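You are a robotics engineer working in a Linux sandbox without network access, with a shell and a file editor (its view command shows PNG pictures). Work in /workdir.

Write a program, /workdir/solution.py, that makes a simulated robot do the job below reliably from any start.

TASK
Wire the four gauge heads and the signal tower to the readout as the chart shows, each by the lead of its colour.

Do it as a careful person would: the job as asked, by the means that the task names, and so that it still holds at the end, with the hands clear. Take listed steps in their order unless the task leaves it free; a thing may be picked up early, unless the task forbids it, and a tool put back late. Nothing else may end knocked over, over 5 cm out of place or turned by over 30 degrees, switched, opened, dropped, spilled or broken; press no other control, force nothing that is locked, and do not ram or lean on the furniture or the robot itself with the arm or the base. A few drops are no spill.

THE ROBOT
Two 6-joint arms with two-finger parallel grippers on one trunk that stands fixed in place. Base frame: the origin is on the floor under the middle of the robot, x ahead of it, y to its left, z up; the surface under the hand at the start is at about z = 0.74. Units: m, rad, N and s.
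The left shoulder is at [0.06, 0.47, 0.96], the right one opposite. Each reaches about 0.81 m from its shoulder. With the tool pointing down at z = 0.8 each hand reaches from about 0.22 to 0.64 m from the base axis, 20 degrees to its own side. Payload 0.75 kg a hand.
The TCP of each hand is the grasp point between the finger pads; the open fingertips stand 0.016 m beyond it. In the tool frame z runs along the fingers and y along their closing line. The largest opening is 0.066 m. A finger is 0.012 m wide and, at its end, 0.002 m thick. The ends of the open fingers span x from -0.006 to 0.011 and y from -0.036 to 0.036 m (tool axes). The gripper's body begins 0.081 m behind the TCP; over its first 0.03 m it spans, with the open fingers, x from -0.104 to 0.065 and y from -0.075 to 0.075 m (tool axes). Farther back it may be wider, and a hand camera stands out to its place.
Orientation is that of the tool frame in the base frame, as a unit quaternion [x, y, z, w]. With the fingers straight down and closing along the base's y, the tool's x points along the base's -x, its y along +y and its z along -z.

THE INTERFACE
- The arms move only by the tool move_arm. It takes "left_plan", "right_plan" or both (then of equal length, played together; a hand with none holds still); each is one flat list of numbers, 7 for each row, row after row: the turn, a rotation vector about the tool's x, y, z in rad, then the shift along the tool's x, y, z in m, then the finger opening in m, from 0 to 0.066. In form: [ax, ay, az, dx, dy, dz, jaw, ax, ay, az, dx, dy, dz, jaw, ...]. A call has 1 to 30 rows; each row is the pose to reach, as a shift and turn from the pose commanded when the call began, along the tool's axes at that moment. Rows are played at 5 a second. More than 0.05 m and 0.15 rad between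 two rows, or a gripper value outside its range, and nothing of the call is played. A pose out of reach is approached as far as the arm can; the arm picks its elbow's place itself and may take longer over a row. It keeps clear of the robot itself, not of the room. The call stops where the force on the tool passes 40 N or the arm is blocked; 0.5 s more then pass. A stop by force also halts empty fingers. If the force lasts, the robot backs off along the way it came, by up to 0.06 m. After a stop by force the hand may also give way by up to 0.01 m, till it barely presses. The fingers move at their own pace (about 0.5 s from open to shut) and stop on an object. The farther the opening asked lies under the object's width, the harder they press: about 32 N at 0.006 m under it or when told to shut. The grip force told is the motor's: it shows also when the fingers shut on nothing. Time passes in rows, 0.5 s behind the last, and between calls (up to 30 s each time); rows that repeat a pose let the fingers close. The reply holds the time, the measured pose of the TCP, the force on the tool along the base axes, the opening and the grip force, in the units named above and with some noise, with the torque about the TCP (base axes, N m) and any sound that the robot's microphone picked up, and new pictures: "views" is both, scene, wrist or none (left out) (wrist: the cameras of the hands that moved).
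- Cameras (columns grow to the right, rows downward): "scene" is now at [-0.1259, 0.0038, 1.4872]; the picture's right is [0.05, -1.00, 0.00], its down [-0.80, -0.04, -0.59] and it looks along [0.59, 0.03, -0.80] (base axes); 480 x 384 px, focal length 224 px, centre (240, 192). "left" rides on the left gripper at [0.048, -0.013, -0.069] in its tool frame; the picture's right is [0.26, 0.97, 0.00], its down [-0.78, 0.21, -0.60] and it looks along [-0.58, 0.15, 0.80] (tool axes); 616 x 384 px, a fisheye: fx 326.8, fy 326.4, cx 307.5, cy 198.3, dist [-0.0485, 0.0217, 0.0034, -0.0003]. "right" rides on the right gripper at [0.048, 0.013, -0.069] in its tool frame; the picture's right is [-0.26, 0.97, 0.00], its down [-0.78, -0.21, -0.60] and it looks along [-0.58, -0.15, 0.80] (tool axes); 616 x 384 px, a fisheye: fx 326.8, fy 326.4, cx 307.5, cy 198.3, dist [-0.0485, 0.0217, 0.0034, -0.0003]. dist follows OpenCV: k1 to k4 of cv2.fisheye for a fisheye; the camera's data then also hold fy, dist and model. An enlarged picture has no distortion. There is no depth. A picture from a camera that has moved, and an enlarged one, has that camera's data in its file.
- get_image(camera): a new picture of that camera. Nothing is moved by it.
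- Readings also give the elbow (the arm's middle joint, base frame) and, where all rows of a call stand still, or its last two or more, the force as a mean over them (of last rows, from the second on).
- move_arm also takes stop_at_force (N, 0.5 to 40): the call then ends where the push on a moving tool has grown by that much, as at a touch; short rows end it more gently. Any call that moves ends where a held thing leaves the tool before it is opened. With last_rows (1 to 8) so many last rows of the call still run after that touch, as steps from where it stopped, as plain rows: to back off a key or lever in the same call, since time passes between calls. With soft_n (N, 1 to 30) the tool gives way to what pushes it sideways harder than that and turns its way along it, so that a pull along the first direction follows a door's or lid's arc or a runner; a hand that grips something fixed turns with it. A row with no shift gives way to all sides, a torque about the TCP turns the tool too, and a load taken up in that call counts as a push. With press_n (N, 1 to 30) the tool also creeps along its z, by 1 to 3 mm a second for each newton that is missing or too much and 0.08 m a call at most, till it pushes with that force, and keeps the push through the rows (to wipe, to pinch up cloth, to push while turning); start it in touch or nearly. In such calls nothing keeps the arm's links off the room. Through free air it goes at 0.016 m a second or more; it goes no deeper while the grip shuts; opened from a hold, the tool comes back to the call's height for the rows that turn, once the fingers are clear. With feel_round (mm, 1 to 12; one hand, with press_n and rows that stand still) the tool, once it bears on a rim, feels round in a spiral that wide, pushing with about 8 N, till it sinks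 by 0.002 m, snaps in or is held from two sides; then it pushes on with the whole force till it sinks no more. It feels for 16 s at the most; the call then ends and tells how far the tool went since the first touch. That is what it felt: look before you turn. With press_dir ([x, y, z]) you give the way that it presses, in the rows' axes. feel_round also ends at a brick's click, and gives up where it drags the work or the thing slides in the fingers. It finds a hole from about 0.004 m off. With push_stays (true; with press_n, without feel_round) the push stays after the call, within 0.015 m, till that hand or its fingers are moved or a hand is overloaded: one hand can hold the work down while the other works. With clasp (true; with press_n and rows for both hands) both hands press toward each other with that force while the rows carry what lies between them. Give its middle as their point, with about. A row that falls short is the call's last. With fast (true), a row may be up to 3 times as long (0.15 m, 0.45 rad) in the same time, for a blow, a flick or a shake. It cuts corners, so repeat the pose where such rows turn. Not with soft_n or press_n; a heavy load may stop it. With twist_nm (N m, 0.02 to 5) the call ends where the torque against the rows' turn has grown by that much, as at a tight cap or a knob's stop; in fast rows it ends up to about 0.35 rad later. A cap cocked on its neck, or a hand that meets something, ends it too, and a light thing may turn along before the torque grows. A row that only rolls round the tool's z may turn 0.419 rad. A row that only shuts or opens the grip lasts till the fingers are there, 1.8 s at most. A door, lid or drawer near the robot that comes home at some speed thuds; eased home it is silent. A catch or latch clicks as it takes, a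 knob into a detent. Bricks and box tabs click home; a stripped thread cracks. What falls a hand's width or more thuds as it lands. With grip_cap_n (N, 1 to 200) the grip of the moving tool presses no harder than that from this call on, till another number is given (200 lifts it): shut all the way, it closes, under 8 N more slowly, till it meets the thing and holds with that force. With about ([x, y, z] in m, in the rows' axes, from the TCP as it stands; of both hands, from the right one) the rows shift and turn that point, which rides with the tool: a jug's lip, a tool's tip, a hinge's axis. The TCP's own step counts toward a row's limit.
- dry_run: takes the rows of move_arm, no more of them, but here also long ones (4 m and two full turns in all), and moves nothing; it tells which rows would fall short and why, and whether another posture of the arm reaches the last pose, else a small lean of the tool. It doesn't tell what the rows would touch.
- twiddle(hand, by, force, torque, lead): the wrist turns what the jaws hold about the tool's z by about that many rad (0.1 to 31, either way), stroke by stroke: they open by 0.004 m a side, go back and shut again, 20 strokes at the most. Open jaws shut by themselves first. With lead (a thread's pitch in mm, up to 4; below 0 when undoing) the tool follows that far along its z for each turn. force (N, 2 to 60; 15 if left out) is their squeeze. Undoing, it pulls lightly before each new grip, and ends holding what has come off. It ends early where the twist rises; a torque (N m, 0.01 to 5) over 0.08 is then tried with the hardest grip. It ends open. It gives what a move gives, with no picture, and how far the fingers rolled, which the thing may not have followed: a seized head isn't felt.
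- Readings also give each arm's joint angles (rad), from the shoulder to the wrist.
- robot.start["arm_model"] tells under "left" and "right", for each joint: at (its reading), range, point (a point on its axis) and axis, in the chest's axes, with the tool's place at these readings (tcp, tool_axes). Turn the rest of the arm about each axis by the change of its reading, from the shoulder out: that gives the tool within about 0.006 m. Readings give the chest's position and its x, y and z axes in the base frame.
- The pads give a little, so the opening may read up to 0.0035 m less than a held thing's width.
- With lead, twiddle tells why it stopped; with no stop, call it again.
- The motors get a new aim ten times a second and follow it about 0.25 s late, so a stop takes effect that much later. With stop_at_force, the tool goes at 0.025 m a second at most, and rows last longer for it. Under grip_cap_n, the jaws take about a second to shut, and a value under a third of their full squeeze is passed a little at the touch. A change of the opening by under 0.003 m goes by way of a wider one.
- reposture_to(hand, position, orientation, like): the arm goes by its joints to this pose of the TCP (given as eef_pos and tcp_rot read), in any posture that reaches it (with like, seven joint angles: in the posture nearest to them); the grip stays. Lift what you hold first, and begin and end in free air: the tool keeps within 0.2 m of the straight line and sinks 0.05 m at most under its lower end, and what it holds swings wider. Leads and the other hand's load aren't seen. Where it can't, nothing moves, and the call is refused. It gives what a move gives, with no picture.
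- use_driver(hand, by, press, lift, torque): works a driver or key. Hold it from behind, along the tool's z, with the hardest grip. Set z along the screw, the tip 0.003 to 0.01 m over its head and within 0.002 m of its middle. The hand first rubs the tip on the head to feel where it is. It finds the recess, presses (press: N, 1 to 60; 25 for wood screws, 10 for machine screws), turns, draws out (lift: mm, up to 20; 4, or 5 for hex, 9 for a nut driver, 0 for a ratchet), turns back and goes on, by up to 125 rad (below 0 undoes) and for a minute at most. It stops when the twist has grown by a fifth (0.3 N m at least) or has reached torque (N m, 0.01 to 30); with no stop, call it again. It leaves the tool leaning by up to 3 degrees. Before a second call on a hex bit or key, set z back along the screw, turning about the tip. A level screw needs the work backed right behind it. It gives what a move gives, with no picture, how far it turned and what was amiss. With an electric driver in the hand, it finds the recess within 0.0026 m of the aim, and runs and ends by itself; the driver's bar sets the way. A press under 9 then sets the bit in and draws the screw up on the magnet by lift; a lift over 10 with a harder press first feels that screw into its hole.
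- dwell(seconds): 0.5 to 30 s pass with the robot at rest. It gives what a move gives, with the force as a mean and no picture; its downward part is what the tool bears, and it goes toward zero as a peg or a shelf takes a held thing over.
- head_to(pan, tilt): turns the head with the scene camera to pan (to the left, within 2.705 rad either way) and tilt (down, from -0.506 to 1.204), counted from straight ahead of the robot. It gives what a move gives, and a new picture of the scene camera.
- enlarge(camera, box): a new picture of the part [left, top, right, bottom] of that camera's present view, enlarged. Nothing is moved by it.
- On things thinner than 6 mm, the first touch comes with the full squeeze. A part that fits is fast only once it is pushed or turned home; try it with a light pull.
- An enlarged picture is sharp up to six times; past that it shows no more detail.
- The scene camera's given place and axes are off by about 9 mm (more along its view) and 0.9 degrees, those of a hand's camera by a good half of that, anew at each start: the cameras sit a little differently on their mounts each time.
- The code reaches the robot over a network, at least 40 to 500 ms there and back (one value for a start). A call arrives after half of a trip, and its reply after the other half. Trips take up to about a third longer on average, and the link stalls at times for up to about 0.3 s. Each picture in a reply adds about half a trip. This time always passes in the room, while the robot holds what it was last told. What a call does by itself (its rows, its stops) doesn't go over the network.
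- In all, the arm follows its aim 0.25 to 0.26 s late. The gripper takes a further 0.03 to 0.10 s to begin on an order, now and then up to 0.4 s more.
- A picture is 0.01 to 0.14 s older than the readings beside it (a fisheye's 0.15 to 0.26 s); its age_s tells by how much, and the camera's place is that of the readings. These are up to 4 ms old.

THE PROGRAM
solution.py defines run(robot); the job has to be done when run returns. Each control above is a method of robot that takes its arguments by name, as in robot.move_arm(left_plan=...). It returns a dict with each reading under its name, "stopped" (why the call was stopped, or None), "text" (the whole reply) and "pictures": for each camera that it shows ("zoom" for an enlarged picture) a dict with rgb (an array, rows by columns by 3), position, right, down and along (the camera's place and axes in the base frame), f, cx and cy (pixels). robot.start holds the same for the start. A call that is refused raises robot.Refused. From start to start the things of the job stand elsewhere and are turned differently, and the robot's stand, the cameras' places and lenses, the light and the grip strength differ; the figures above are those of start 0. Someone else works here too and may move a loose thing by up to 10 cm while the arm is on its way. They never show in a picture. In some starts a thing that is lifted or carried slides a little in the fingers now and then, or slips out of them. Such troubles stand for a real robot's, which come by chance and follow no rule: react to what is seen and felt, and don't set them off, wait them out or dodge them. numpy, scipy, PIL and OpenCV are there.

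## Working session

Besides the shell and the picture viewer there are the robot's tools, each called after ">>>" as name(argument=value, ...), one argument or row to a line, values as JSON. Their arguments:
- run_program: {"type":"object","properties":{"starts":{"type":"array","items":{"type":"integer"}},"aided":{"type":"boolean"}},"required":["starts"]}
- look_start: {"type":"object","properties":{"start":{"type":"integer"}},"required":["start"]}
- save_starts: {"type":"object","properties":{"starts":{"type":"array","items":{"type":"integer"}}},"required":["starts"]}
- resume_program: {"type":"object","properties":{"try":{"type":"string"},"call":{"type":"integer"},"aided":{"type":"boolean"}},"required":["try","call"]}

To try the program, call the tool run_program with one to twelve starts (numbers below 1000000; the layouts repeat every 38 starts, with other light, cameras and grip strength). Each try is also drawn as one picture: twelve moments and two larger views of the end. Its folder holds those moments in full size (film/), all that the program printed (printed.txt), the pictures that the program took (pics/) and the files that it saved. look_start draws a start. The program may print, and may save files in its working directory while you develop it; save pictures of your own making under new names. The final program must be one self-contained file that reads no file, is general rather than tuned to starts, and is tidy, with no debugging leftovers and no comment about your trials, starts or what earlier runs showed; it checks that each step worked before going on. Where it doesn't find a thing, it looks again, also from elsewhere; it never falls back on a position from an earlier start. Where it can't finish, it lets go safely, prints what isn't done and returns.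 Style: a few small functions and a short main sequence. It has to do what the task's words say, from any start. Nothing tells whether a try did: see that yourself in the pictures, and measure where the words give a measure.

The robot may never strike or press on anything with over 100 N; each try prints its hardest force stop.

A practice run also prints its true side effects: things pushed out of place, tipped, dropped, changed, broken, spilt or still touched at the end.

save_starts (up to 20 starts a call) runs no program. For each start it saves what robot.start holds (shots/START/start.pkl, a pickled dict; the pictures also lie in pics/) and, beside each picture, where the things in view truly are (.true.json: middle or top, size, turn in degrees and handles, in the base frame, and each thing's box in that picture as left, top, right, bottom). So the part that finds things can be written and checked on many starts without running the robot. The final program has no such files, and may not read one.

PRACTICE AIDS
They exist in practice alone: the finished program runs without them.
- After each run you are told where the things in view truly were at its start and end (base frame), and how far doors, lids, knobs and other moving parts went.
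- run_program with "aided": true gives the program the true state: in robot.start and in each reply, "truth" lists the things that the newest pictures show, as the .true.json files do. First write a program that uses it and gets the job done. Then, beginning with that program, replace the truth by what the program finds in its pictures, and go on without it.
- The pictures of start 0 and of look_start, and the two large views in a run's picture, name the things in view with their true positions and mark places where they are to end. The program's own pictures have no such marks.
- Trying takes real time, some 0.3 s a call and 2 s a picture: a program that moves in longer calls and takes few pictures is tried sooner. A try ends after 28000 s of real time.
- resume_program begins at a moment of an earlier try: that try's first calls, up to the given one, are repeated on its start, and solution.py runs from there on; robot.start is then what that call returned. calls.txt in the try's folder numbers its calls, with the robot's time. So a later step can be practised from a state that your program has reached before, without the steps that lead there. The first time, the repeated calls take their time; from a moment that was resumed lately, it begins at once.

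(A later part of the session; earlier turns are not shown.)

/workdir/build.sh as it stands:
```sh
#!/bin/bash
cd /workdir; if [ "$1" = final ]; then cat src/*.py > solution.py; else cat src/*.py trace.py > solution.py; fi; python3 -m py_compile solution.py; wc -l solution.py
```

```bash
cd /workdir && cat src/f_plan.py src/g_job.py
```

```text
# ---------------------------------------------------------------- choosing what to do next

STANDOFF, CABLE_STEP, CLICK_FORCE = 0.014, 0.007, 10
PLUG_POINTS = lattice((PIN, 0, -0.015, -0.03, -0.045), (-0.006, 0.006), (-0.007,))
FINGER_ROOM = lattice(np.linspace(-0.024, -0.006, 7), (-0.016, -0.012, 0.012, 0.016))
# The hand's poses in the plug's frame, each with what it costs: for plugging in, and for shifting.
GRIPS = [(abs(tilt - 23) / 20, pose(-back, 0, -0.0044, tilt=tilt))
         for tilt, back in ((23, 0.02), (15, 0.021), (29, 0.019), (36, 0.018))]
ANY_GRIPS = [(cost + (yaw > 0), pose(-BODY / 2, yaw=yaw) @ pose(BODY / 2) @ grip) for yaw in (0, 180)
             for cost, grip in GRIPS + [(1, pose(-0.018, 0, -0.0044))]]


@dataclass(eq=False)
class Hold:
    """How an arm holds a plug at one place; at is the plug's frame there, rolled with the hand."""
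    cost: float
    arm: Arm
    grip: np.ndarray
    at: np.ndarray
    roll: float


@dataclass(eq=False)
class Move:
    """What is done with a plug next, on its way to a socket: connect, hand_over or tug."""
    cost: float
    action: Callable
    plug: Plug
    pick: Hold
    place: Hold
    socket: Socket
    arrived: bool = False          # the plug got as far as the socket's mouth


def holds(arms, grips, at, approach, rolls, boxes, opening=AJAR):
    """For each grip and arm, the best lean round a frame's x axis with which the hand fits there."""
    steps = np.array([[at @ frame((np.radians(roll), 0, 0)) @ step for step in approach] for roll in rolls])
    boxes = [box for box in boxes if clearance(at[None, :3, 3], [box]) < 0.2]
    for cost, grip in grips:
        hands = steps @ grip
        points = hand_points(opening) @ hands[..., :3, :3].swapaxes(2, 3) + hands[..., None, :3, 3]
        rooms = np.broadcast_to(clearance(points.reshape(len(rolls), -1, 3), boxes), len(rolls))
        costs = cost + 3 * ramp(rooms, 0.012, 0) ** 2 + (np.array(rolls) / max(*rolls, 1)) ** 2
        for arm in arms:
            for k in np.argsort(costs):
                if rooms[k] > 0.001 and all(arm.posture(hand) is not None for hand in hands[k]):
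                    yield Hold(costs[k], arm, grip, at @ pose(roll=rolls[k]), rolls[k])
                    break


def cheapest(options):
    return min(options, key=lambda option: option.cost, default=None)


def bench_holds(arms, grips, at, boxes):
    return holds(arms, grips, at, (pose(), pose(z=0.045)), range(-24, 25, 8), boxes)


def socket_holds(arms, at, boxes):
    approach = (pose(-0.004), pose(-PIN - STANDOFF))
    if clearance(apply(at @ approach[1], PLUG_POINTS), boxes) > 0.001:
        for hold in holds(arms, GRIPS, at, approach, range(-48, 49, 8), boxes):
            hold.cost += 4 * ramp(hold.arm.torque(at[:3, 3], CLICK_FORCE * at[:3, 0]), 5.1, 6.1)
            yield hold


def tangle(plug):
    """How much other leads lie on a plug, or where the fingers come down beside it."""
    top = plug.top
    total = top.mean(top.clutter, plug.at, FINGER_ROOM)
    for colour in set(COLOURS) - {plug.colour}:
        rear = -0.025 if colour == "black" else -0.045
        total += 2 * top.mean(top.maps[colour], plug.at, lattice(np.linspace(rear, 0.012, 20), (-0.002, 0, 0.002)))
    return total


def curve_between(a, b, length):
    """A smooth curve of that length, seen from above, that leaves both frames backward."""
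    t = np.linspace(0, 1, 30)
    weights = np.transpose([(1 - t) ** 3, 3 * t * (1 - t) ** 2, 3 * t ** 2 * (1 - t), t ** 3])
    curves = [weights @ np.vstack([apply(a, ends), apply(b, ends[::-1])])[:, :2]
              for bulge in np.arange(0.01, 0.36, 0.005) for ends in [lattice((0, -bulge), (0,))]]
    return min(np.float32(curves), key=lambda curve: abs(cv2.arcLength(curve, False) - length))


def route(bench, colour):
    """Roughly the curve in which a lead lies once both its ends are in."""
    a, b = ([socket.at @ pose(-BODY - BOOT) for socket in bench.sockets if socket.colour == colour] * 2)[:2]
    return curve_between(a, b, CABLE)


def underfoot(socket, plugs, reach):
    """How many of these plugs lie where a lead that leaves the socket comes down."""
    return sum(ramp(distance(plug.at, socket.at @ pose(-0.04)), reach, reach / 2) for plug in plugs)


def hindrance(bench, colour):
    """How much a lead, once it is in, would lie on the other leads' plugs and before their sockets."""
    curve, others = route(bench, colour), [plug for plug in bench.plugs if plug.colour != colour]
    plugs = [cv2.pointPolygonTest(curve, middle_of(plug.at)[:2], True) for plug in others]
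    sockets = [cv2.pointPolygonTest(curve, apply(socket.at, (-0.03, 0, 0))[:2], True)
               for socket in bench.sockets if socket.colour != colour and not socket.done]
    tautness = np.linalg.norm(curve[0] - curve[-1]) / CABLE
    return (tautness * (ramp(np.array(plugs), -0.08, -0.01).sum() + ramp(np.abs(sockets), 0.04, 0.02).sum())
            + sum(underfoot(socket, others, 0.12) for socket in bench.empty(colour)))


def stopover(bench, move):
    """A free place on the bench where one hand can lay the plug for the one that plugs it in."""
    boxes, around = bench.obstacles(), lattice(np.linspace(-0.045, 0.025, 24), np.linspace(-0.025, 0.025, 17))
    anchors = [s.at @ pose(-0.05) for s in bench.sockets if s.done and s.colour == move.plug.colour]

    def cost(spot):
        turn = np.linalg.norm(turn_of(inverse(move.plug.at) @ spot))
        return (12 * (1 - bench.top.mean(bench.top.bare, spot, around)) + 0.4 * turn
                + 2 * distance(spot, move.plug.at) + 4 * abs(spot[1, 3] - move.socket.at[1, 3]))

    spots = [pose(x, y, TABLE_Z + PLUG_RADIUS, yaw) for x, y, yaw
             in lattice(np.arange(0.28, 0.5, 0.03), np.arange(-0.42, 0.43, 0.03), range(-90, 91, 30))]
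    spots = [spot for spot in spots if 0.04 < distance(spot, move.plug.at) < 0.45
             and all(distance(spot, anchor) < 0.7 * CABLE for anchor in anchors)]
    for spot in sorted(spots, key=cost):
        if clearance(apply(spot, PLUG_POINTS), boxes) > 0.05:
            ways = [cheapest(holds([hold.arm], [(0, hold.grip)], spot, (pose(), pose(0.015, 0, 0.045)), (0, -8, 8), boxes))
                    for hold in (move.pick, move.place)]
            if all(ways):
                return ways[0]
    return None


def cable_of(plug):
    """Frames along the cable that leaves a plug, x pointing back to the plug."""
    def shown(at):
        return plug.top.mean(plug.top.maps[plug.colour], at, lattice(np.linspace(-0.024, -0.002, 12), (-0.001, 0.001)))

    at = plug.at @ pose(-BODY - BOOT)
    while shown(at := max((at @ pose(yaw=yaw) for yaw in range(-30, 31, 5)), key=shown)) > 0.15:
        at = at @ pose(-CABLE_STEP)
        yield at


def course(plugs):
    """Points over a loose lead: as far as it shows from either plug, and bridged where it is hidden.

    A lead that looks too long from above is raised over something; then only its ends count.
    """
    steps = int(0.8 * CABLE / CABLE_STEP)
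    short, long = sorted(([plug.at @ pose(-BODY - BOOT), *list(itertools.islice(cable_of(plug), steps))[:-2]]
                          for plug in plugs), key=len)
    short = short[:steps // 2]
    long = long[:steps - len(short)]
    hidden = CABLE - CABLE_STEP * (len(short) + len(long) - 2)
    points = [*curve_between(short[-1], long[-1], hidden), *(at[:2, 3] for at in short + long)]
    if distance(short[-1], long[-1]) > hidden:
        points = [plug.at[:2, 3] for plug in plugs]
    return np.insert(points, 2, SOCKET_Z, 1)


def tugs(bench, plug):
    """Moves that draw a plug by its cable out of where it lies."""
    boxes, top = bench.obstacles(), plug.top
    for at in itertools.islice(cable_of(plug), 0, 16, 2):
        pick = cheapest(bench_holds(bench.arms, ANY_GRIPS, at @ pose(z=-0.005), boxes))
        for yaw, length in itertools.product((-50, -25, 0, 25, 50), (0.05, 0.07, 0.09) if pick else ()):
            shift = frame(place=-length * (at @ pose(yaw=yaw))[:3, 0])
            place = cheapest(holds([pick.arm], [(0, pick.grip)], shift @ at, [pose()], (0, -16, 16), boxes))
            if place:
                cramp = ramp(clearance(apply(shift @ plug.at, PLUG_POINTS), boxes), 0.06, 0.01)
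                clutter = tangle(Plug(shift @ plug.at, plug.colour, top)) + top.mean(top.clutter, at, FINGER_ROOM)
                clutter += 0.5 * ramp(top.mean(top.maps[plug.colour], at, lattice((-0.02, -0.014), (0,))), 0.6, 0.2)
                cost = 3.5 + (pick.cost + place.cost) / 2 + 8 * clutter + 3 * cramp + abs(yaw) / 80
                yield Move(cost + 5 * distance(at, plug.at), tug, plug, pick, place, bench.empty(plug.colour)[0])


def plug_moves(bench, plug, ways):
    """All moves for one plug; ways holds for each empty socket how a hand fits there."""
    picks = list(bench_holds(bench.arms, ANY_GRIPS, plug.at, bench.obstacles()))
    others = [other for other in bench.plugs if other is not plug]
    costs = {socket: 4 * distance(plug.at, socket.at) + 3 * underfoot(socket, others, 0.08)
             for socket in ways if ways[socket]}
    for socket, cost in costs.items():
        for pick, place in itertools.product(picks, ways[socket]):
            direct = pick.arm is place.arm and np.allclose(pick.grip, place.grip)
            yield Move(cost + 12 * tangle(plug) + pick.cost + place.cost + 2.5 * (not direct),
                       connect if direct else hand_over, plug, pick, place, socket)
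    for move in tugs(bench, plug) if costs else ():
        move.cost += min(cost + cheapest(ways[socket]).cost for socket, cost in costs.items())
        yield move


def repetition(move, earlier):
    """How much a move is like an earlier one that left its socket empty."""
    if earlier.arrived and move.socket is earlier.socket:
        return 2 if move.action is tug else (
            0.5 + (move.place.arm is earlier.place.arm) + 0.5 * (move.place.grip is earlier.place.grip))
    if earlier.arrived or move.plug.colour != earlier.plug.colour or move.action is not earlier.action:
        return 0
    return (0.5 * (move.socket is earlier.socket) + 0.5 * (move.pick.arm is earlier.pick.arm)
            + 0.5 * (move.pick.grip is earlier.pick.grip) + 1.5 * (distance(move.pick.at, earlier.pick.at) < 0.01)
            + 1.0 * (move.action is not connect))


def lead_order(bench):
    """The colours still to do: a lead that is begun comes first, then what hinders least."""
    def cost(colour):
        missing = max(len(bench.empty(colour)) - len(bench.loose(colour)), 0)
        away = any(straying(head, head.at) > 1.15 for head in bench.heads if head.colour == colour)
        return (30 * len(bench.empty(colour)) + 10 * away + 3 * hindrance(bench, colour)
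                + 5 * sum(map(tangle, bench.loose(colour))) + missing)

    return sorted(filter(bench.empty, COLOURS), key=cost)


def choose_move(bench, colour):
    """The best next move for one lead, or None."""
    ways = {socket: list(socket_holds(bench.arms, socket.at, bench.obstacles())) for socket in bench.empty(colour)}
    moves = []
    for plug in bench.loose(colour):
        for move in plug_moves(bench, plug, ways):
            move.cost += sum(repetition(move, earlier) for earlier in bench.in_vain)
            moves.append(move)
    stuck = set()
    for move in sorted(moves, key=lambda move: move.cost):
        if move.action is not hand_over:
            return move
        if (move.plug, move.pick.arm, move.place.arm) not in stuck:
            stuck.add((move.plug, move.pick.arm, move.place.arm))
            move.place = stopover(bench, move)
            if move.place:
                return move
    return None


# ---------------------------------------------------------------- handling a plug

CARRY_Z = SOCKET_Z + 0.025
PATIENCE = 6                       # moves in vain after which a lead waits for the others
# How a plug is slid out from under a lead on its front or its rear: forward, up, and its tilt.
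OUT_BACKWARD = ((0, 0.02, 0), (-0.004, 0.004, 0), (-0.015, 0.004, -10), (-0.027, 0.004, -20), (-0.04, 0.006, -25))
OUT_FORWARD = ((0, 0.02, 0), (0.004, 0.004, 0), (0.015, 0.006, 5), (0.03, 0.008, 10), (0.045, 0.01, 10))
# Where the pin is aimed, one after the other: toward the arm's own side, and up.
NUDGES = np.array([(0.6, 0.6), (0.6, 0.6), (2, 0.5), (0.5, 2), (0.5, -1.2), (-1.2, 0.3)]) / 1000


def see_held(arm, colour, held):
    """A close view of the held plug, and its pose in the hand."""
    if not 0.009 < arm.opening < 0.017:
        raise Setback(f"the fingers do not hold the {colour} plug")
    view = arm.look_at((arm.hand @ held)[:3, 3], 0.06)
    for doubt in (1, 2.5):
        spread = (0, 0.07 * doubt, 0.03, 0.003 * doubt, 0.001, 0.002 * doubt)
        at, found = fit_plug(view, colour, arm.hand @ held, spread)
        if found > 0.5 / doubt ** 0.4:
            return view, inverse(arm.hand) @ at
    raise Setback(f"the {colour} plug sits badly between the fingers")


def grasp(bench, move):
    """Closes the fingers on a plug on the bench; returns where it lies."""
    arm, colour, at = move.pick.arm, move.plug.colour, move.plug.at

    def above(height):
        return at @ pose(roll=move.pick.roll) @ pose(z=height) @ move.pick.grip

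    arm.jaw = AJAR - 0.0002 * abs(move.pick.roll)
    bench.travel(arm, above(0.045))
    for height, doubt in ((0.03, 0.005), (0.018, 0.002)):
        arm.go(above(height), learn=0.7)
        view = arm.look_at(middle_of(at), 0.085)
        at, found = fit_plug(view, colour, at, (0, 0.03, 20 * doubt, doubt, doubt, 0.002))
        if found < 0.4 or arm.posture(above(0)) is None:
            raise Setback(f"the {colour} plug does not lie as it seemed to")
    arm.go(above(0.009), learn=0.5)
    arm.go(above(0))
    arm.grip(SHUT)
    return at


def slide_out(bench, arm, at, hand, steps):
    """Slides a plug, which lay at that pose and was taken by that hand, along the bench; False without room."""
    path = [levelled(at) @ pose(x, 0, z, tilt=tilt) @ inverse(at) @ hand for x, z, tilt in steps]
    path.append(pose(z=0.03) @ path[-1])
    points = np.vstack([hand_points(arm.opening), apply(inverse(hand) @ at, PLUG_POINTS)])
    free = all(clearance(apply(step, points), bench.obstacles()) > 0.001 and arm.posture(step) is not None
               for step in path[2:])
    if free:
        arm.follow(path)
    return free


def pick_up(bench, move):
    """Lifts the plug, and no other lead with it unless all else has failed; returns its pose in the hand."""
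    arm, colour, at = move.pick.arm, move.plug.colour, grasp(bench, move)
    hand, held = arm.hand, inverse(move.pick.grip)
    arm.go(at @ pose(roll=move.pick.roll) @ pose(z=0.04) @ move.pick.grip, learn=0.7)
    for first in (True, False):
        view, held = see_held(arm, colour, held)
        caught = caught_on(view, colour, arm.hand @ held)
        if caught is None:
            return held
        if not (first and slide_out(bench, arm, at, hand, OUT_BACKWARD if caught > -0.018 else OUT_FORWARD)):
            break
    if bench.failures(colour) < PATIENCE:
        raise Setback(f"another lead is caught on the {colour} plug")
    return held


def lay_down(bench, hold):
    bench.travel(hold.arm, pose(z=0.002) @ hold.at @ hold.grip, CARRY_Z, apply(inverse(hold.grip), PLUG_POINTS))


def hand_before(move, held, gap, nudge=(0, 0)):
    """The hand's pose when the tip of the pin is that far in front of the socket."""
    side, up = nudge
    return move.socket.at @ pose(-PIN - gap, side * move.place.arm.sign, up, roll=move.place.roll) @ inverse(held)


def depth_in(move, held):
    return (inverse(move.socket.at) @ move.place.arm.hand @ held)[0, 3] + PIN


def see_socket(move, held, doubts, enough):
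    """Looks at the held plug and the socket before it; returns the plug's pose in the hand, and if both show."""
    arm, socket = move.place.arm, move.socket
    view, held = see_held(arm, socket.colour, held)
    room = clearance(apply(hand_before(move, held, -PIN), hand_points(arm.opening)), [(socket.at, *socket.shape[0])])
    if room < 0 or arm.posture(hand_before(move, held, 0)) is None:
        raise Setback(f"the {socket.colour} plug cannot be pushed in as it is held")
    fits = [fit_ring(view, socket.ring, socket.at, doubt * np.array([0, 0, 12, 1, 1, 0.7])) for doubt in doubts]
    at, score = max(((at, found - 25 * distance(at, socket.at)) for at, found in fits), key=lambda fit: fit[1])
    if score > enough:
        socket.at = at
    return held, score > enough


def line_up(move, held, nudge):
    """Brings the pin close before the socket, by sight of both; returns the plug's pose in the hand."""
    arm, socket = move.place.arm, move.socket
    for aside in (0, 0.007, 0.014):
        if aside:
            arm.go(hand_before(move, held, STANDOFF, (-aside, 0)))
        held, seen = see_socket(move, held, (0.0015, 0.004), 0.36)
        if seen:
            break
    else:
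        socket.lost = True
        raise Setback(f"the socket for the {socket.colour} plug is not where it was")
    if aside:
        arm.go(hand_before(move, held, STANDOFF + 0.002, nudge))
    arm.go(hand_before(move, held, 0.011, nudge), learn=0.6)
    held, _ = see_socket(move, held, (0.0015,), 0.31)
    arm.go(hand_before(move, held, 0.007, nudge), learn=0.6)
    if distance(arm.hand, hand_before(move, held, 0.007, nudge)) > 0.007:
        raise Setback(f"something holds the {socket.colour} plug back")
    return held


def off_line(move, hand):
    """How far the hand is beside the line along which it should push to that pose."""
    return np.linalg.norm(np.cross((move.place.arm.hand - hand)[:3, 3], move.socket.at[:3, 0]))


def enter(move, held, nudge):
    """Sets the pin in the hole with little force; False if it has missed."""
    arm = move.place.arm
    arm.go(hand_before(move, held, 0.003, nudge), learn=0.4)
    path = [hand_before(move, held, gap, nudge) for gap in (0.001, -0.001, -0.002, -0.003, -0.005, -0.008)]
    for force in (0, 1.5, 3, 4.5):
        arm.follow(path[-2:] if force else path, push=force * unit((path[-1] - arm.hand)[:3, 3]))
        if depth_in(move, held) > (0.003 if off_line(move, path[-1]) < 0.0025 else -0.001):
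            break
    return depth_in(move, held) > 0.003


def push_home(move, held):
    """Pushes harder and harder till the click, bearing down a little so that the device stays."""
    arm, axis = move.place.arm, move.socket.at[:3, 0]
    path = [frame(place=(PIN - short - depth_in(move, held)) * axis) @ arm.hand for short in (0.004, 0)]
    for force in (7, 9.5, 12, 14, 16, 18, 21):
        with suppress(Setback):
            arm.follow(path, push=force * (axis - (0, 0, 0.25)))
        if arm.clicked:
            return
        if not arm.aim_known or off_line(move, path[-1]) > 0.0035 or depth_in(move, held) > PIN + 0.006:
            break
    raise Setback(f"the {move.socket.colour} plug did not click")


def back_off(move, held):
    """Draws the pin out; a plug that does not come along is let go."""
    move.place.arm.go(hand_before(move, held, STANDOFF))
    if depth_in(move, held) > -0.006:
        move.place.arm.release()


def connect(bench, move):
    arm, socket, held = move.place.arm, move.socket, pick_up(bench, move)
    bench.travel(arm, hand_before(move, held, STANDOFF), CARRY_Z, apply(held, PLUG_POINTS))
    for nudge in NUDGES:
        try:
            held, move.arrived = line_up(move, held, nudge), True
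            if enter(move, held, nudge):
                push_home(move, held)
                socket.at[:2, 3], socket.done = (arm.hand @ held)[:2, 3], True
                return
        finally:
            if not socket.done:
                back_off(move, held)
    raise Setback(f"the {socket.colour} plug did not find its socket")


def hand_over(bench, move):
    pick_up(bench, move)
    lay_down(bench, move.place)


def tug(bench, move):
    arm, hand = move.pick.arm, move.pick.at @ move.pick.grip
    arm.jaw = AJAR - 0.005
    bench.travel(arm, pose(z=0.04) @ hand)
    for height in (0.025, 0.014):
        arm.go(pose(z=height) @ hand, learn=0.7)
    for height in np.arange(0.0065, -0.004, -0.0015):
        arm.follow([pose(z=height + 0.002) @ hand, pose(z=height) @ hand])
        if arm.force[2] > 5:
            break
    arm.grip(SHUT)
    arm.go(pose(z=0.012) @ hand)
    if arm.opening < 0.001:
        raise Setback(f"the fingers missed the {move.plug.colour} cable")
    arm.go(pose(z=0.005) @ move.place.at @ move.place.grip)


def withdraw(bench, arm):
    """Lets go and takes the hand out of the way."""
    for _ in range(3):
        with suppress(Setback):
            arm.release()
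            arm.go(arm.hand @ pose(z=0.035))
            bench.park(arm)
            return


def carry_out(bench, move):
    arm, lags = move.pick.arm, move.pick.arm.lags
    try:
        move.action(bench, move)
    except Setback as setback:
        print(f"Looking again: {setback}.")
        arm.lags = lags
        if arm.jaw == SHUT and arm.opening > 0.005:
            with suppress(Setback):
                lay_down(bench, move.pick)
    if not move.socket.done:
        bench.in_vain.append(move)
    withdraw(bench, arm)
```

```bash
cd /workdir && cat src/h_room.py src/i_main.py; cat mock.py; cat mv.sh
```

```text
# ---------------------------------------------------------------- moving a head out of the way

MOST_SHIFT, MOST_TURN = 0.043, np.radians(24)      # how far from its place a head may be left
FAR = 2.4                                          # how many times as far it may go for a while
TIP, SWINGS = 0.14, np.radians([7.5, 15, 22.5, 30, 37.5])
HANDLE_GRIPS = [(tilt / 30, pose(tilt=tilt) @ pose(-0.005, 0, -0.01)) for tilt in (0, 12, 24, 36, 45)]


@dataclass(eq=False)
class Walk:
    """A head goes through poses in steps: each tips it on one foot and swings it by an angle."""
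    cost: float
    head: Socket
    steps: list
    poses: list

    @property
    def to(self):
        return self.poses[-1]


def handle_of(head):
    """Where the fingers take a head: by its lamp, or by the arm on its post."""
    return pose(0.045, 0, 0.104) if head.shape == TOWER else pose(0.05, 0, 0.08)


def tipping_force(head):
    return 4.2 if head.shape == TOWER else 6


def outward(foot):
    return unit((foot - HEAD_MIDDLE) * (1, 1, 0))


def swung(foot, angle, tip=0.0):
    """A head's motion in its own frame when it is tipped on a foot and swung round it."""
    return frame((0, 0, angle), foot) @ frame(tip * np.cross((0, 0, 1), outward(foot))) @ frame(place=-foot)


def straying(head, at):
    """The share of the allowed shift or turn that a head has used up at this pose."""
    change = inverse(head.origin) @ at
    return max(np.linalg.norm(apply(change, HEAD_MIDDLE) - HEAD_MIDDLE) / MOST_SHIFT,
               abs(np.radians(yaw_of(change))) / MOST_TURN)


def body_of(head):
    """Points on a head's housing, on its plug if that is in, and on the hand that holds it."""
    depth, half, top = head.shape[0][1]
    return np.vstack([lattice(np.linspace(0, depth, 7), np.linspace(-half, half, 7), (-0.02, top - 0.003)),
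                      apply(handle_of(head) @ HANDLE_GRIPS[0][1], hand_points(0.04)), PLUG_POINTS * head.done])


def others_than(bench, head):
    return [box for box in bench.obstacles() if box[0] is not head.at]


def misplacement(bench, head, at):
    """How bad a pose is for a head: far from its place or its port, close to a loose plug or on a lead."""
    housing = [(at, *head.shape[0])]
    port = next(port for port in bench.ports if port.colour == head.colour)
    total = np.interp(straying(head, at), (0, 0.7, 1, 1.15, FAR), (0, 0.5, 2.5, 9, 12))
    total += sum(1.5 * ramp(clearance(apply(plug.at, PLUG_POINTS), housing), 0.03, 0.01) for plug in bench.plugs)
    for colour in filter(bench.empty, bench.courses):
        total += np.interp(clearance(bench.courses[colour], housing), (-0.008, -0.001, 0.005, 0.012), (25, 3, 0.7, 0))
    return total + 15 * ramp(distance(at @ pose(-0.05), port.at @ pose(-0.05)) / CABLE, 0.74, 0.9) ** 2


def cramp(bench, head, moved):
    """What it costs to plug in at a head, with some of the heads moved."""
    if head.done:
        return 0
    hold = cheapest(socket_holds(bench.arms, moved.get(head, head.at), bench.obstacles(moved)))
    return 2 * hold.cost if hold else 30


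def walks(bench, head, leeway):
    """The poses that a head can get to without meeting anything, each by the fewest steps."""
    body, (depth, half, _) = body_of(head), head.shape[0][1]
    boxes = others_than(bench, head) + [(s.at, *LEAD_SHAPE) for s in bench.sockets if s.done and s is not head]
    boxes = [box for box in boxes if clearance(apply(head.at, body), [box]) < 0.15]
    feet = lattice((0.005, depth - 0.005), (0.005 - half, half - 0.005), (TABLE_Z - SOCKET_Z,))
    steps = [(foot, way * angle) for foot in feet for way in (-1, 1) for angle in SWINGS]
    tipped, upright = (np.array([swung(*step, tip) for step in steps]) for tip in (TIP, 0))
    limit, found, seen = max(leeway, straying(head, head.at)) + 0.6, [Walk(0, head, [], [head.at])], set()
    for walk in found:
        moves = walk.to @ tipped
        rooms = clearance(body @ moves[:, :3, :3].swapaxes(1, 2) + moves[:, None, :3, 3], [PLATFORM, *boxes])
        for k in np.flatnonzero(np.minimum.accumulate(rooms.reshape(-1, len(SWINGS)), 1) > 0.003):
            to = walk.to @ upright[k]
            cell = (*np.round(apply(to, HEAD_MIDDLE) / (0.008 * limit - 0.004)), round(yaw_of(to)))
            if cell not in seen and straying(head, to) < limit:
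                seen.add(cell)
                poses = [*walk.poses, walk.to @ swung(steps[k][0], 0, TIP), moves[k], to]
                found.append(Walk(walk.cost + 0.15, head, [*walk.steps, steps[k]], poses))
    before = misplacement(bench, head, head.at)
    for walk in found[1:]:
        if straying(head, walk.to) < leeway:
            walk.cost += 1.5 + misplacement(bench, head, walk.to) - before
            yield walk


def handle_holds(bench, walk):
    """How an arm can hold and tip a head all along its walk; the round lamp may be taken from the side."""
    head, handle = walk.head, handle_of(walk.head)
    way = [inverse(head.at @ handle) @ at @ handle for at in walk.poses[::-1]]
    grips = [(cost + abs(yaw) / 100, pose(yaw=yaw) @ grip) for cost, grip in HANDLE_GRIPS
             for yaw in ((0, -30, 30) if head.shape == TOWER else (0,))]
    pushes = [((at @ handle)[:3, 3], tipping_force(head) * at[:3, :3] @ outward(foot))
              for at, (foot, _) in zip(walk.poses[::3], walk.steps)]
    for hold in holds(bench.arms, grips, head.at @ handle, [*way, pose(z=0.055)], (0,), others_than(bench, head), 0.05):
        hold.cost += sum(6 * ramp(hold.arm.torque(*push), 3.2, 4.2) for push in pushes)
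        yield hold


def choose_walk(bench, troubled):
    """The first walk of the plan that helps a head most, or None.

    A plan moves one or two heads a little, or one so far that it has to be put back later.
    """
    near = sorted((head for head in bench.heads if distance(head.at, troubled.at) < 0.19),
                  key=lambda head: head is not troubled)
    walkers = [head for head in near if head.shape != LOW_HEAD and head.patience > 0]
    short = [walk for head in walkers for walk in walks(bench, head, 1)]
    long = [walk for head in walkers if head.patience > 3 for walk in walks(bench, head, FAR)]
    pairs = [(a, b) for a, b in itertools.combinations(short, 2) if a.head is not b.head]
    plans = [(walk,) for walk in short + long] + random.Random(0).sample(pairs, min(len(pairs), 8000))
    best, least = None, sum(cramp(bench, head, {}) for head in near)
    for plan in sorted(plans, key=lambda plan: sum(walk.cost for walk in plan)):
        total = sum(walk.cost for walk in plan)
        for head in near:
            total += cramp(bench, head, {walk.head: walk.to for walk in plan}) if total < least else 0
        for walk in plan:
            total += next((hold.cost for hold in handle_holds(bench, walk)), np.inf) if total < least else 0
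        if total < least:
            best, least = plan[-1], total
    return best


def swing(arm, head, foot, angle):
    """Tips the held head on one foot, swings it round that foot and sets it down."""
    at, grip, force = head.at, inverse(head.at) @ arm.hand, tipping_force(head)

    def lead(stages, force):
        hands = [at @ swung(foot, *stage) @ grip for stage in stages]
        way = (at @ swung(foot, stages[-1][0]))[:3, :3] @ outward(foot)
        arm.follow(hands, push=force * (way + (0, 0, 0.6)))
        return (hands[-1] - arm.hand)[:3, 3] @ way

    stages = [(0, TIP / 3), (0, 2 * TIP / 3), (0, TIP)]
    while lead(stages, force) > 0.004:
        stages, force = stages[-2:], force + 1.2
        if force > 12:
            raise Setback("a head in the way does not tip")
    for angles in np.array_split(np.linspace(0, angle, 7)[1:], 2):
        lead([(part, TIP) for part in angles], force)
    lead([(angle, 2 * TIP / 3), (angle, TIP / 3), (angle, 0)], 0.6 * force)
    lead([(angle, 0)], 0)
    head.at = pose(*(arm.hand @ inverse(grip))[:2, 3], SOCKET_Z, yaw_of(arm.hand @ inverse(grip)))
    if distance(head.at, at @ swung(foot, angle)) > 0.012:
        raise Setback("a head in the way did not follow the hand")


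def walk_head(bench, walk, hold):
    arm, hand, head = hold.arm, hold.at @ hold.grip, walk.head
    arm.jaw = WIDE
    bench.travel(arm, pose(z=0.055) @ hand)
    for height in (0.04, 0.025, 0.012, 0):
        arm.go(pose(z=height) @ hand, learn=0.7)
    arm.grip(SHUT)
    head.lost = True
    if arm.opening < 0.0155:
        raise Setback("the fingers missed the head in the way")
    for foot, angle in walk.steps:
        swing(arm, head, foot, angle)
    head.lost = False


def make_room(bench):
    """Moves one head that blocks a socket or stands on a lead, or puts one back; False if none has to."""
    for head in bench.heads:
        if misplacement(bench, head, head.at) + cramp(bench, head, {}) > 3.5 and (walk := choose_walk(bench, head)):
            hold = cheapest(handle_holds(bench, walk))
            walk.head.patience -= 1
            try:
                walk_head(bench, walk, hold)
            except Setback as setback:
                print(f"Looking again: {setback}.")
            withdraw(bench, hold.arm)
            return True
    return False


# ---------------------------------------------------------------- the job

MOST_STEPS = 50


def move_plug(bench):
    """Makes the next move of the first lead that has one; a lead that keeps failing waits till last."""
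    for colour in sorted(lead_order(bench), key=lambda colour: bench.failures(colour) // PATIENCE):
        search_plugs(bench, colour)
        if move := choose_move(bench, colour):
            carry_out(bench, move)
            return True
    return False


def wire(bench):
    """One step at a time, each after a fresh look; a lead that is begun is finished before a head is moved."""
    for _ in range(MOST_STEPS):
        bench.survey()
        search_heads(bench)
        begun = any(len(bench.empty(colour)) == 1 for colour in COLOURS)
        if not any(step(bench) for step in ((move_plug, make_room) if begun else (make_room, move_plug))):
            return


def report(bench):
    for colour in COLOURS:
        count = sum(socket.done for socket in bench.sockets if socket.colour == colour)
        if count < 2:
            print(f"Not done: the {colour} lead is plugged in at {count} of its 2 ends.")


def run(robot):
    bench = Bench(robot)
    for _ in range(3):
        try:
            if not any(socket.colour for socket in bench.sockets):
                read_station(bench)
            wire(bench)
            break
        except (Setback, robot.Refused) as setback:
            print(f"Beginning anew: {setback}.")
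            for arm in bench.arms:
                withdraw(bench, arm)
    report(bench)
# smoke test: runs solution.py against a perfect kinematic robot with canned vision
import sys,os,pickle,numpy as np,cv2
d=os.path.abspath(sys.argv[1]); os.makedirs('/workdir/tmp/mock',exist_ok=True); os.chdir('/workdir/tmp/mock'); os.system('rm -f v*')
src=open('/workdir/solution.py').read(); main,_,tr=src.partition('# ================================================================ DEV'); exec(main)
dd,st=pickle.load(open([d+'/'+f for f in sorted(os.listdir(d)) if f.endswith('station.pkl')][0],'rb')); V=View.__new__(View); V.__dict__.update(dd); V.rgb=cv2.imdecode(dd['rgb'],1).astype('f4')
class R:
    Refused=KeyError; start=pickle.load(open(d+'/start.pkl','rb')); n=0; rows=0
    def __init__(s): s.k={h:Arm(s,h) for h in ('left','right')}; s.o=dict(s.start)
    def head_to(s,**k): return s.o
    def dwell(s,**k): return s.o
    def get_image(s,**k): return s.o
    def enlarge(s,camera,box): return {'text':'','pictures':{'zoom':s.start['pictures'][camera]}}
    def move_arm(s,**k):
        h=[n for n in k if n.endswith('plan')][0][:-5]; a=s.k[h]; rows=np.array(k[h+'_plan']).reshape(-1,7); prev=np.eye(4); assert len(rows)<=30; R.n+=1; R.rows+=len(rows)
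        for r in rows:
            D=frame(r[:3],r[3:6]); assert distance(D,prev)<=.05 and np.linalg.norm(turn_of(inverse(prev)@D))<=.15; prev=D; a.angles=a.unchain(a.aim@D,a.angles)
        a.aim=a.aim@D; s.o={**s.o,h+'_eef_pos':a.aim[:3,3],h+'_tcp_rot':Rotation.from_matrix(a.aim[:3,:3]).as_quat(),h+'_joint angles':np.insert(a.angles,2,0),h+'_opening':max(r[6],.0134),'text':'heard: snap'}; return s.o
Bench.photograph=lambda *a: V
def calibrate(b):
    b.camera_error=np.r_[turn_of(inverse(given_pose(b.overview))@V.camera),(inverse(given_pose(b.overview))@V.camera)[:3,3]]
    for a in b.arms: a.lags*=0
fit_plug=lambda v,c,g,s:(g,1); _fr=fit_ring; fit_ring=lambda v,r,g,s:_fr(v,r,g,s) if v is V else (g,1)
_sv=Bench.survey
def sv(b):
    done=[s.done for s in b.sockets]; _sv(b)
    for s,x in zip(b.sockets,done): s.done=x
    b.plugs=[p for c in COLOURS for p in b.loose(c)[:len(b.empty(c))]]
    if R.n>int(sys.argv[2]): b.plugs=[]
Bench.survey=sv
exec('#'+tr); run(R()); print(R.n,R.rows)
#!/bin/bash
# one line per move
grep -E 'SURVEY|MOVE|HOME|SHOVE|ENTER False|CAUGHT|PRINT' $1/out.txt | sed -E 's/ +/ /g' | awk '$2=="SURVEY"{printf "\n%s %s d%s p%s",$1,substr($3,1,4),$5,$7} $2=="MOVE"{printf " %s %s %s %s,%s>%s,%s %s c%s t%s",substr($3,1,1),$4,$18,int(substr($5,2)),int($6),int(substr($19,2)),int($20),$23,$(NF-4),$NF} $2=="SHOVE"{printf " shove %s",$3} $2=="ENTER"{printf " miss"} $2=="CAUGHT"{printf " caught%s",$3} $2=="HOME"{printf " %s/%s",$12,$13} $2=="PRINT"{$1=$2=$3=$4=""; printf " !%s",substr($0,5,60)} END{print ""}'
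```

```bash
cd /workdir && sed -i 's/^Bench.survey=sv$/Bench.survey=sv; search_plugs=lambda b,c:None/' mock.py && ./build.sh && time timeout 500 python3 mock.py runs/015_start4 70 2>&1 | tail -20; ./mv.sh tmp/mock | tail -20
```

```text
1884 solution.py
Not done: the red lead is plugged in at 1 of its 2 ends.
Not done: the yellow lead is plugged in at 0 of its 2 ends.
Not done: the blue lead is plugged in at 0 of its 2 ends.
87 482

[3] v002 d0 p10 r black connect 414,-129>490,-33 r0.0 c0.6 t0.01 True/1
[25] v003 d1 p9 r black connect 450,-155>541,-355 r0.0 c1.0 t0.00 True/1
[47] v004 d2 p8 r green connect 320,-134>499,-130 r8.0 c0.9 t0.01 caught-8 True/1
[69] v005 d3 p7 r green connect 283,-154>487,12 r0.0 c1.1 t0.00 caught-8 True/1
[91] v006 d4 p6 l red connect 373,185>485,58 r0.0 c0.9 t0.02 caught-8 True/1
[113] v007 d5 p0 !the red lead is plugged in at 1 of its 2 ends. !the yellow lead is plugged in at 0 of its 2 ends. !the blue lead is plugged in at 0 of its 2 ends. !
real	0m53.739s
user	0m54.310s
sys	0m1.381s
```

>>> run_program(
  starts=[32,35],
)

```text
start 32: the program ran to its end; ended at 1337 s after 943 calls; force stops 0; side effects: none; picture: runs/030_start32/film.png
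truly, at the start (base frame, m): blue lead middle [0.313, -0.054, 0.743]; blue plug middle [0.288, 0.08, 0.747], turned 177.0 degrees; blue plug middle [0.332, 0.081, 0.747], turned 12.0 degrees; yellow lead middle [0.426, 0.387, 0.743]; yellow plug middle [0.368, 0.263, 0.747], turned -11.0 degrees; yellow plug middle [0.41, 0.251, 0.747], turned 161.0 degrees; green lead middle [0.263, -0.337, 0.742]; green plug middle [0.313, -0.21, 0.747], turned -31.0 degrees; green plug middle [0.35, -0.233, 0.747], turned -31.0 degrees; red lead middle [0.404, 0.043, 0.743]; red plug middle [0.447, 0.172, 0.747], turned 146.0 degrees; red plug middle [0.486, 0.152, 0.747], turned 145.0 degrees; black lead middle [0.393, -0.283, 0.743]; black plug middle [0.384, -0.144, 0.747], turned 159.0 degrees; black plug middle [0.425, -0.159, 0.747], turned -16.0 degrees; bore head middle [0.566, 0.267, 0.797], turned -81.0 degrees
truly, at the end (base frame, m): blue lead middle [0.471, 0.277, 0.767]; blue plug middle [0.53, 0.112, 0.77], turned -90.0 degrees; yellow lead middle [0.389, 0.209, 0.751]; yellow plug middle [0.53, 0.158, 0.77], turned -89.0 degrees; yellow plug middle [0.508, 0.258, 0.77], turned -77.0 degrees; green lead middle [0.391, -0.009, 0.755]; green plug middle [0.464, -0.113, 0.77], turned -106.0 degrees; green plug middle [0.532, 0.02, 0.77], turned -89.0 degrees; red lead middle [0.432, -0.098, 0.762]; red plug middle [0.531, -0.256, 0.77], turned -89.0 degrees; red plug middle [0.531, 0.066, 0.77], turned 90.0 degrees; black lead middle [0.458, -0.045, 0.766]; black plug middle [0.533, -0.026, 0.77], turned 89.0 degrees; black plug middle [0.455, -0.145, 0.758], turned 126.0 degrees; signal tower middle [0.538, -0.356, 0.814], turned -90.0 degrees
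Looking again: the green plug cannot be pushed in as it is held.
Looking again: the fingers missed the black cable.
Looking again: the black plug does not lie as it seemed to.
Looking again: the fingers missed the black cable.
Looking again: the black plug does not lie as it seemed to.
Looking again: the fingers missed the black cable.
Looking again: the fingers missed the black cable.
Looking again: the blue plug did not find its socket.
Looking again: the fingers do not hold the red plug.
Looking again: the black plug does not lie as it seemed to.
Looking again: the black plug does not lie as it seemed to.
Looking again: the black plug does not lie as it seemed to.
Looking again: the black plug does not lie as it seemed to.
Looking again: the black plug does not lie as it seemed to.
Looking again: the fingers missed the black cable.
Not done: the black lead is plugged in at 1 of its 2 ends.

start 35: the program ran to its end; ended at 615 s after 473 calls; force stops 0; side effects: none; picture: runs/030_start35/film.png
truly, at the start (base frame, m): blue lead middle [0.384, -0.103, 0.743]; blue plug middle [0.301, 0.005, 0.747], turned -159.0 degrees; blue plug middle [0.34, 0.026, 0.747], turned 49.0 degrees; yellow lead middle [0.361, 0.387, 0.743]; yellow plug middle [0.397, 0.255, 0.747], turned 29.0 degrees; yellow plug middle [0.436, 0.273, 0.747], turned -159.0 degrees; green lead middle [0.358, -0.385, 0.743]; green plug middle [0.3, -0.261, 0.747], turned -169.0 degrees; green plug middle [0.342, -0.249, 0.747], turned 19.0 degrees; red lead middle [0.481, -0.007, 0.743]; red plug middle [0.439, 0.115, 0.747], turned -163.0 degrees; red plug middle [0.48, 0.13, 0.747], turned -166.0 degrees; black lead middle [0.32, -0.287, 0.747]; black plug middle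 [0.318, -0.155, 0.747], turned 169.0 degrees; black plug middle [0.362, -0.159, 0.747], turned -4.0 degrees; gauge readout middle [0.581, 0.021, 0.8], turned -89.0 degrees
truly, at the end (base frame, m): blue lead middle [0.414, 0.221, 0.759]; blue plug middle [0.506, 0.065, 0.77], turned -89.0 degrees; blue plug middle [0.435, 0.369, 0.77], turned 94.0 degrees; yellow lead middle [0.366, 0.16, 0.751]; yellow plug middle [0.506, 0.111, 0.77], turned -101.0 degrees; yellow plug middle [0.488, 0.225, 0.77], turned 89.0 degrees; green lead middle [0.384, -0.092, 0.753]; green plug middle [0.508, -0.027, 0.77], turned -89.0 degrees; green plug middle [0.475, -0.182, 0.769], turned 77.0 degrees; red lead middle [0.436, -0.141, 0.766]; red plug middle [0.508, 0.019, 0.77], turned 91.0 degrees; red plug middle [0.497, -0.298, 0.77], turned -93.0 degrees; black lead middle [0.386, -0.226, 0.755]; black plug middle [0.509, -0.073, 0.77], turned 80.0 degrees; black plug middle [0.474, -0.391, 0.77], turned 83.0 degrees; thickness head middle [0.494, 0.372, 0.815], turned -88.0 degrees
Looking again: the blue plug does not lie as it seemed to.
```

```bash
cd /workdir; ./mv.sh runs/030_start32; ./mv.sh runs/030_start35; grep HEADS runs/030_start32/out.txt | tail -3
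```

```text
[63] v002 d0 p10 r black connect 382,-134>541,-30 r0.0 c0.8 t0.00 True/1
[94] v011 d1 p9 r black connect 433,-146>490,-348 r0.0 c2.2 t0.00 True/6
[130] v020 d2 p8 r green connect 313,-201>464,-127 r0.0 c1.1 t0.00 miss miss miss miss True/2
[190] v049 d3 p7 r green connect 358,-228>541,15 r8.0 c3.4 t0.17 caught10 !the green plug cannot be pushed in as it is held.
[217] v054 d2 p7 r green hand_over 352,-235>400,0 r0.0 c4.0 t0.02
[241] v058 d2 p7 l green connect 414,7>540,15 r-8.0 c3.7 t0.18 True/1
[272] v067 d3 p6 l black tug 410,207>398,159 r16.0 c11.3 t0.54 !the fingers missed the black cable.
[300] v068 d3 p6 l black hand_over 402,250>340,150 r0.0 c12.0 t0.60 !the black plug does not lie as it seemed to.
[321] v070 d3 p6 l black tug 454,135>461,65 r0.0 c13.5 t0.56 !the fingers missed the black cable.
[348] v071 d3 p6 l red connect 489,157>540,61 r0.0 c0.8 t0.02 True/1
[399] v080 d4 p5 l black hand_over 400,245>340,150 r0.0 c15.2 t0.55 !the black plug does not lie as it seemed to.
[420] v082 d4 p5 l black tug 420,192>404,144 r16.0 c15.4 t0.61 !the fingers missed the black cable.
[446] v083 d4 p5 l black tug 447,147>435,99 r0.0 c18.0 t0.56 !the fingers missed the black cable.
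[476] v084 d4 p5 l yellow connect 404,235>520,256 r0.0 c0.5 t0.01 True/1
[507] v093 d5 p4 l yellow connect 363,247>539,153 r0.0 c2.5 t0.00 True/1
[538] v102 d6 p3 l blue connect 284,91>540,107 r0.0 c1.4 t0.03 True/1
[569] v111 d7 p2 l blue connect 331,93>626,405 r-8.0 c3.8 t0.17 miss miss miss miss miss miss !the blue plug did not find its socket.
[636] v145 d7 p2 l blue connect 334,86>626,405 r-8.0 c4.9 t0.09 True/3
[669] v154 d8 p1 shove black
[720] v155 d8 p1 l red tug 430,136>387,57 r0.0 c5.7 t0.41
[747] v156 d8 p1 r red connect 416,97>535,-259 r-8.0 c1.7 t0.01 !the fingers do not hold the red plug.
[769] v159 d8 p1 l red hand_over 415,96>340,-150 r-8.0 c4.2 t0.01
[793] v163 d8 p1 r red connect 334,-141>535,-259 r-8.0 c3.4 t0.08 True/1
[824] v172 d9 p0 r black hand_over 419,0>400,-330 r0.0 c15.6 t0.63 !the black plug does not lie as it seemed to.
[841] v174 d9 p0 r black hand_over 426,1>400,-330 r0.0 c19.3 t0.64 !the black plug does not lie as it seemed to.
[862] v176 d9 p0 l black hand_over 419,-5>340,-120 r8.0 c22.8 t0.66 !the black plug does not lie as it seemed to.
[879] v178 d9 p0 r black hand_over 418,-1>400,-330 r0.0 c25.4 t0.60 !the black plug does not lie as it seemed to.
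[896] v180 d9 p0 l black hand_over 413,-6>340,-90 r0.0 c26.4 t0.51 !the black plug does not lie as it seemed to.
[913] v182 d9 p0 r black tug 463,13>479,60 r-16.0 c25.8 t0.61 !the fingers missed the black cable.
[936] v183 d9 p0 !the black lead is plugged in at 1 of its 2 ends.

[63] v002 d0 p10 r black connect 316,-142>521,-73 r0.0 c0.9 t0.00 True/1
[94] v011 d1 p9 r black connect 363,-148>484,-394 r-8.0 c2.0 t0.07 True/1
[125] v020 d2 p8 r green connect 293,-248>520,-27 r0.0 c1.4 t0.01 True/2
[157] v029 d3 p7 r green connect 380,-247>485,-185 r0.0 c2.4 t0.00 True/2
[189] v038 d4 p6 r red connect 433,125>519,18 r8.0 c2.8 t0.10 True/4
[223] v047 d5 p5 l red hand_over 474,140>370,-60 r0.0 c6.9 t0.10
[247] v052 d5 p5 r red connect 353,-52>506,-300 r0.0 c2.3 t0.09 miss True/2
[286] v066 d6 p4 l yellow connect 400,242>518,110 r0.0 c0.9 t0.02 True/2
[318] v075 d7 p3 l yellow connect 461,275>499,224 r0.0 c0.9 t0.05 True/1
[349] v084 d8 p2 r blue connect 405,-219>518,64 r16.0 c6.5 t0.27 True/1
[380] v093 d9 p1 l blue tug 351,-142>325,-55 r0.0 c5.8 t0.76
[403] v094 d9 p1 l blue connect 374,-166>448,368 r8.0 c5.5 t0.17 !the blue plug does not lie as it seemed to.
[417] v096 d9 p1 r blue hand_over 374,-166>340,150 r8.0 c6.8 t0.18
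[441] v100 d9 p1 l blue connect 341,139>448,368 r0.0 c4.6 t0.21 True/2
[473] v109 d10 p0
[896] HEADS black (484.6 -359.0 770.0 y-0.8 r0.0 t-0.0) 0.29;
[913] HEADS black (484.6 -359.1 770.0 y-0.9 r0.0 t-0.0) 0.29;
[936] HEADS black (484.6 -359.0 770.0 y-0.8 r0.0 t-0.0) 0.29;
```

```bash
cd /workdir && cat whole.py crop.py; grep SURVEY runs/030_start32/out.txt | awk '{print NR-1,$3}' | tr '\n' ' '; python3 whole.py 030_32:4 030_32:6
```

```text
import cv2,numpy as np,sys,glob
ims=[]
for a in sys.argv[1:]:
    d,n=a.split(':'); fs=sorted(glob.glob('runs/%s/v*_survey.jpg'%d.replace('_','_start'))); i=cv2.imread(fs[int(n)])
    i=i[-520:-20].copy(); i=cv2.resize(i,(1440,int(500*1440/i.shape[1]))); cv2.putText(i,a,(5,i.shape[0]-10),0,0.7,(255,255,255),2); ims.append(i)
cv2.imwrite('tmp/m.png',np.vstack(ims))
import cv2,numpy as np,sys,glob
ims=[]
for a in sys.argv[1:]:
    d,n,side=a.split(':'); fs=sorted(glob.glob('runs/%s/v*_survey.jpg'%d.replace('_','_start'))); i=cv2.imread(fs[int(n)]); w=i.shape[1]
    i=i[-620:-120,:800] if side=='l' else i[-620:-120,w-800:]
    i=i.copy(); cv2.putText(i,a,(5,490),0,0.7,(255,255,255),2); ims.append(i)
if len(ims)%2: ims.append(ims[0]*0)
cv2.imwrite('tmp/m.png',np.vstack([np.hstack(ims[k:k+2]) for k in range(0,len(ims),2)]))
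0 v002_survey.jpg 1 v011_survey.jpg 2 v020_survey.jpg 3 v049_survey.jpg 4 v054_survey.jpg 5 v058_survey.jpg 6 v067_survey.jpg 7 v068_survey.jpg 8 v070_survey.jpg 9 v071_survey.jpg 10 v080_survey.jpg 11 v082_survey.jpg 12 v083_survey.jpg 13 v084_survey.jpg 14 v093_survey.jpg 15 v102_survey.jpg 16 v111_survey.jpg 17 v145_survey.jpg 18 v154_survey.jpg 19 v155_survey.jpg 20 v156_survey.jpg 21 v159_survey.jpg 22 v163_survey.jpg 23 v172_survey.jpg 24 v174_survey.jpg 25 v176_survey.jpg 26 v178_survey.jpg 27 v180_survey.jpg 28 v182_survey.jpg 29 v183_survey.jpg 
```

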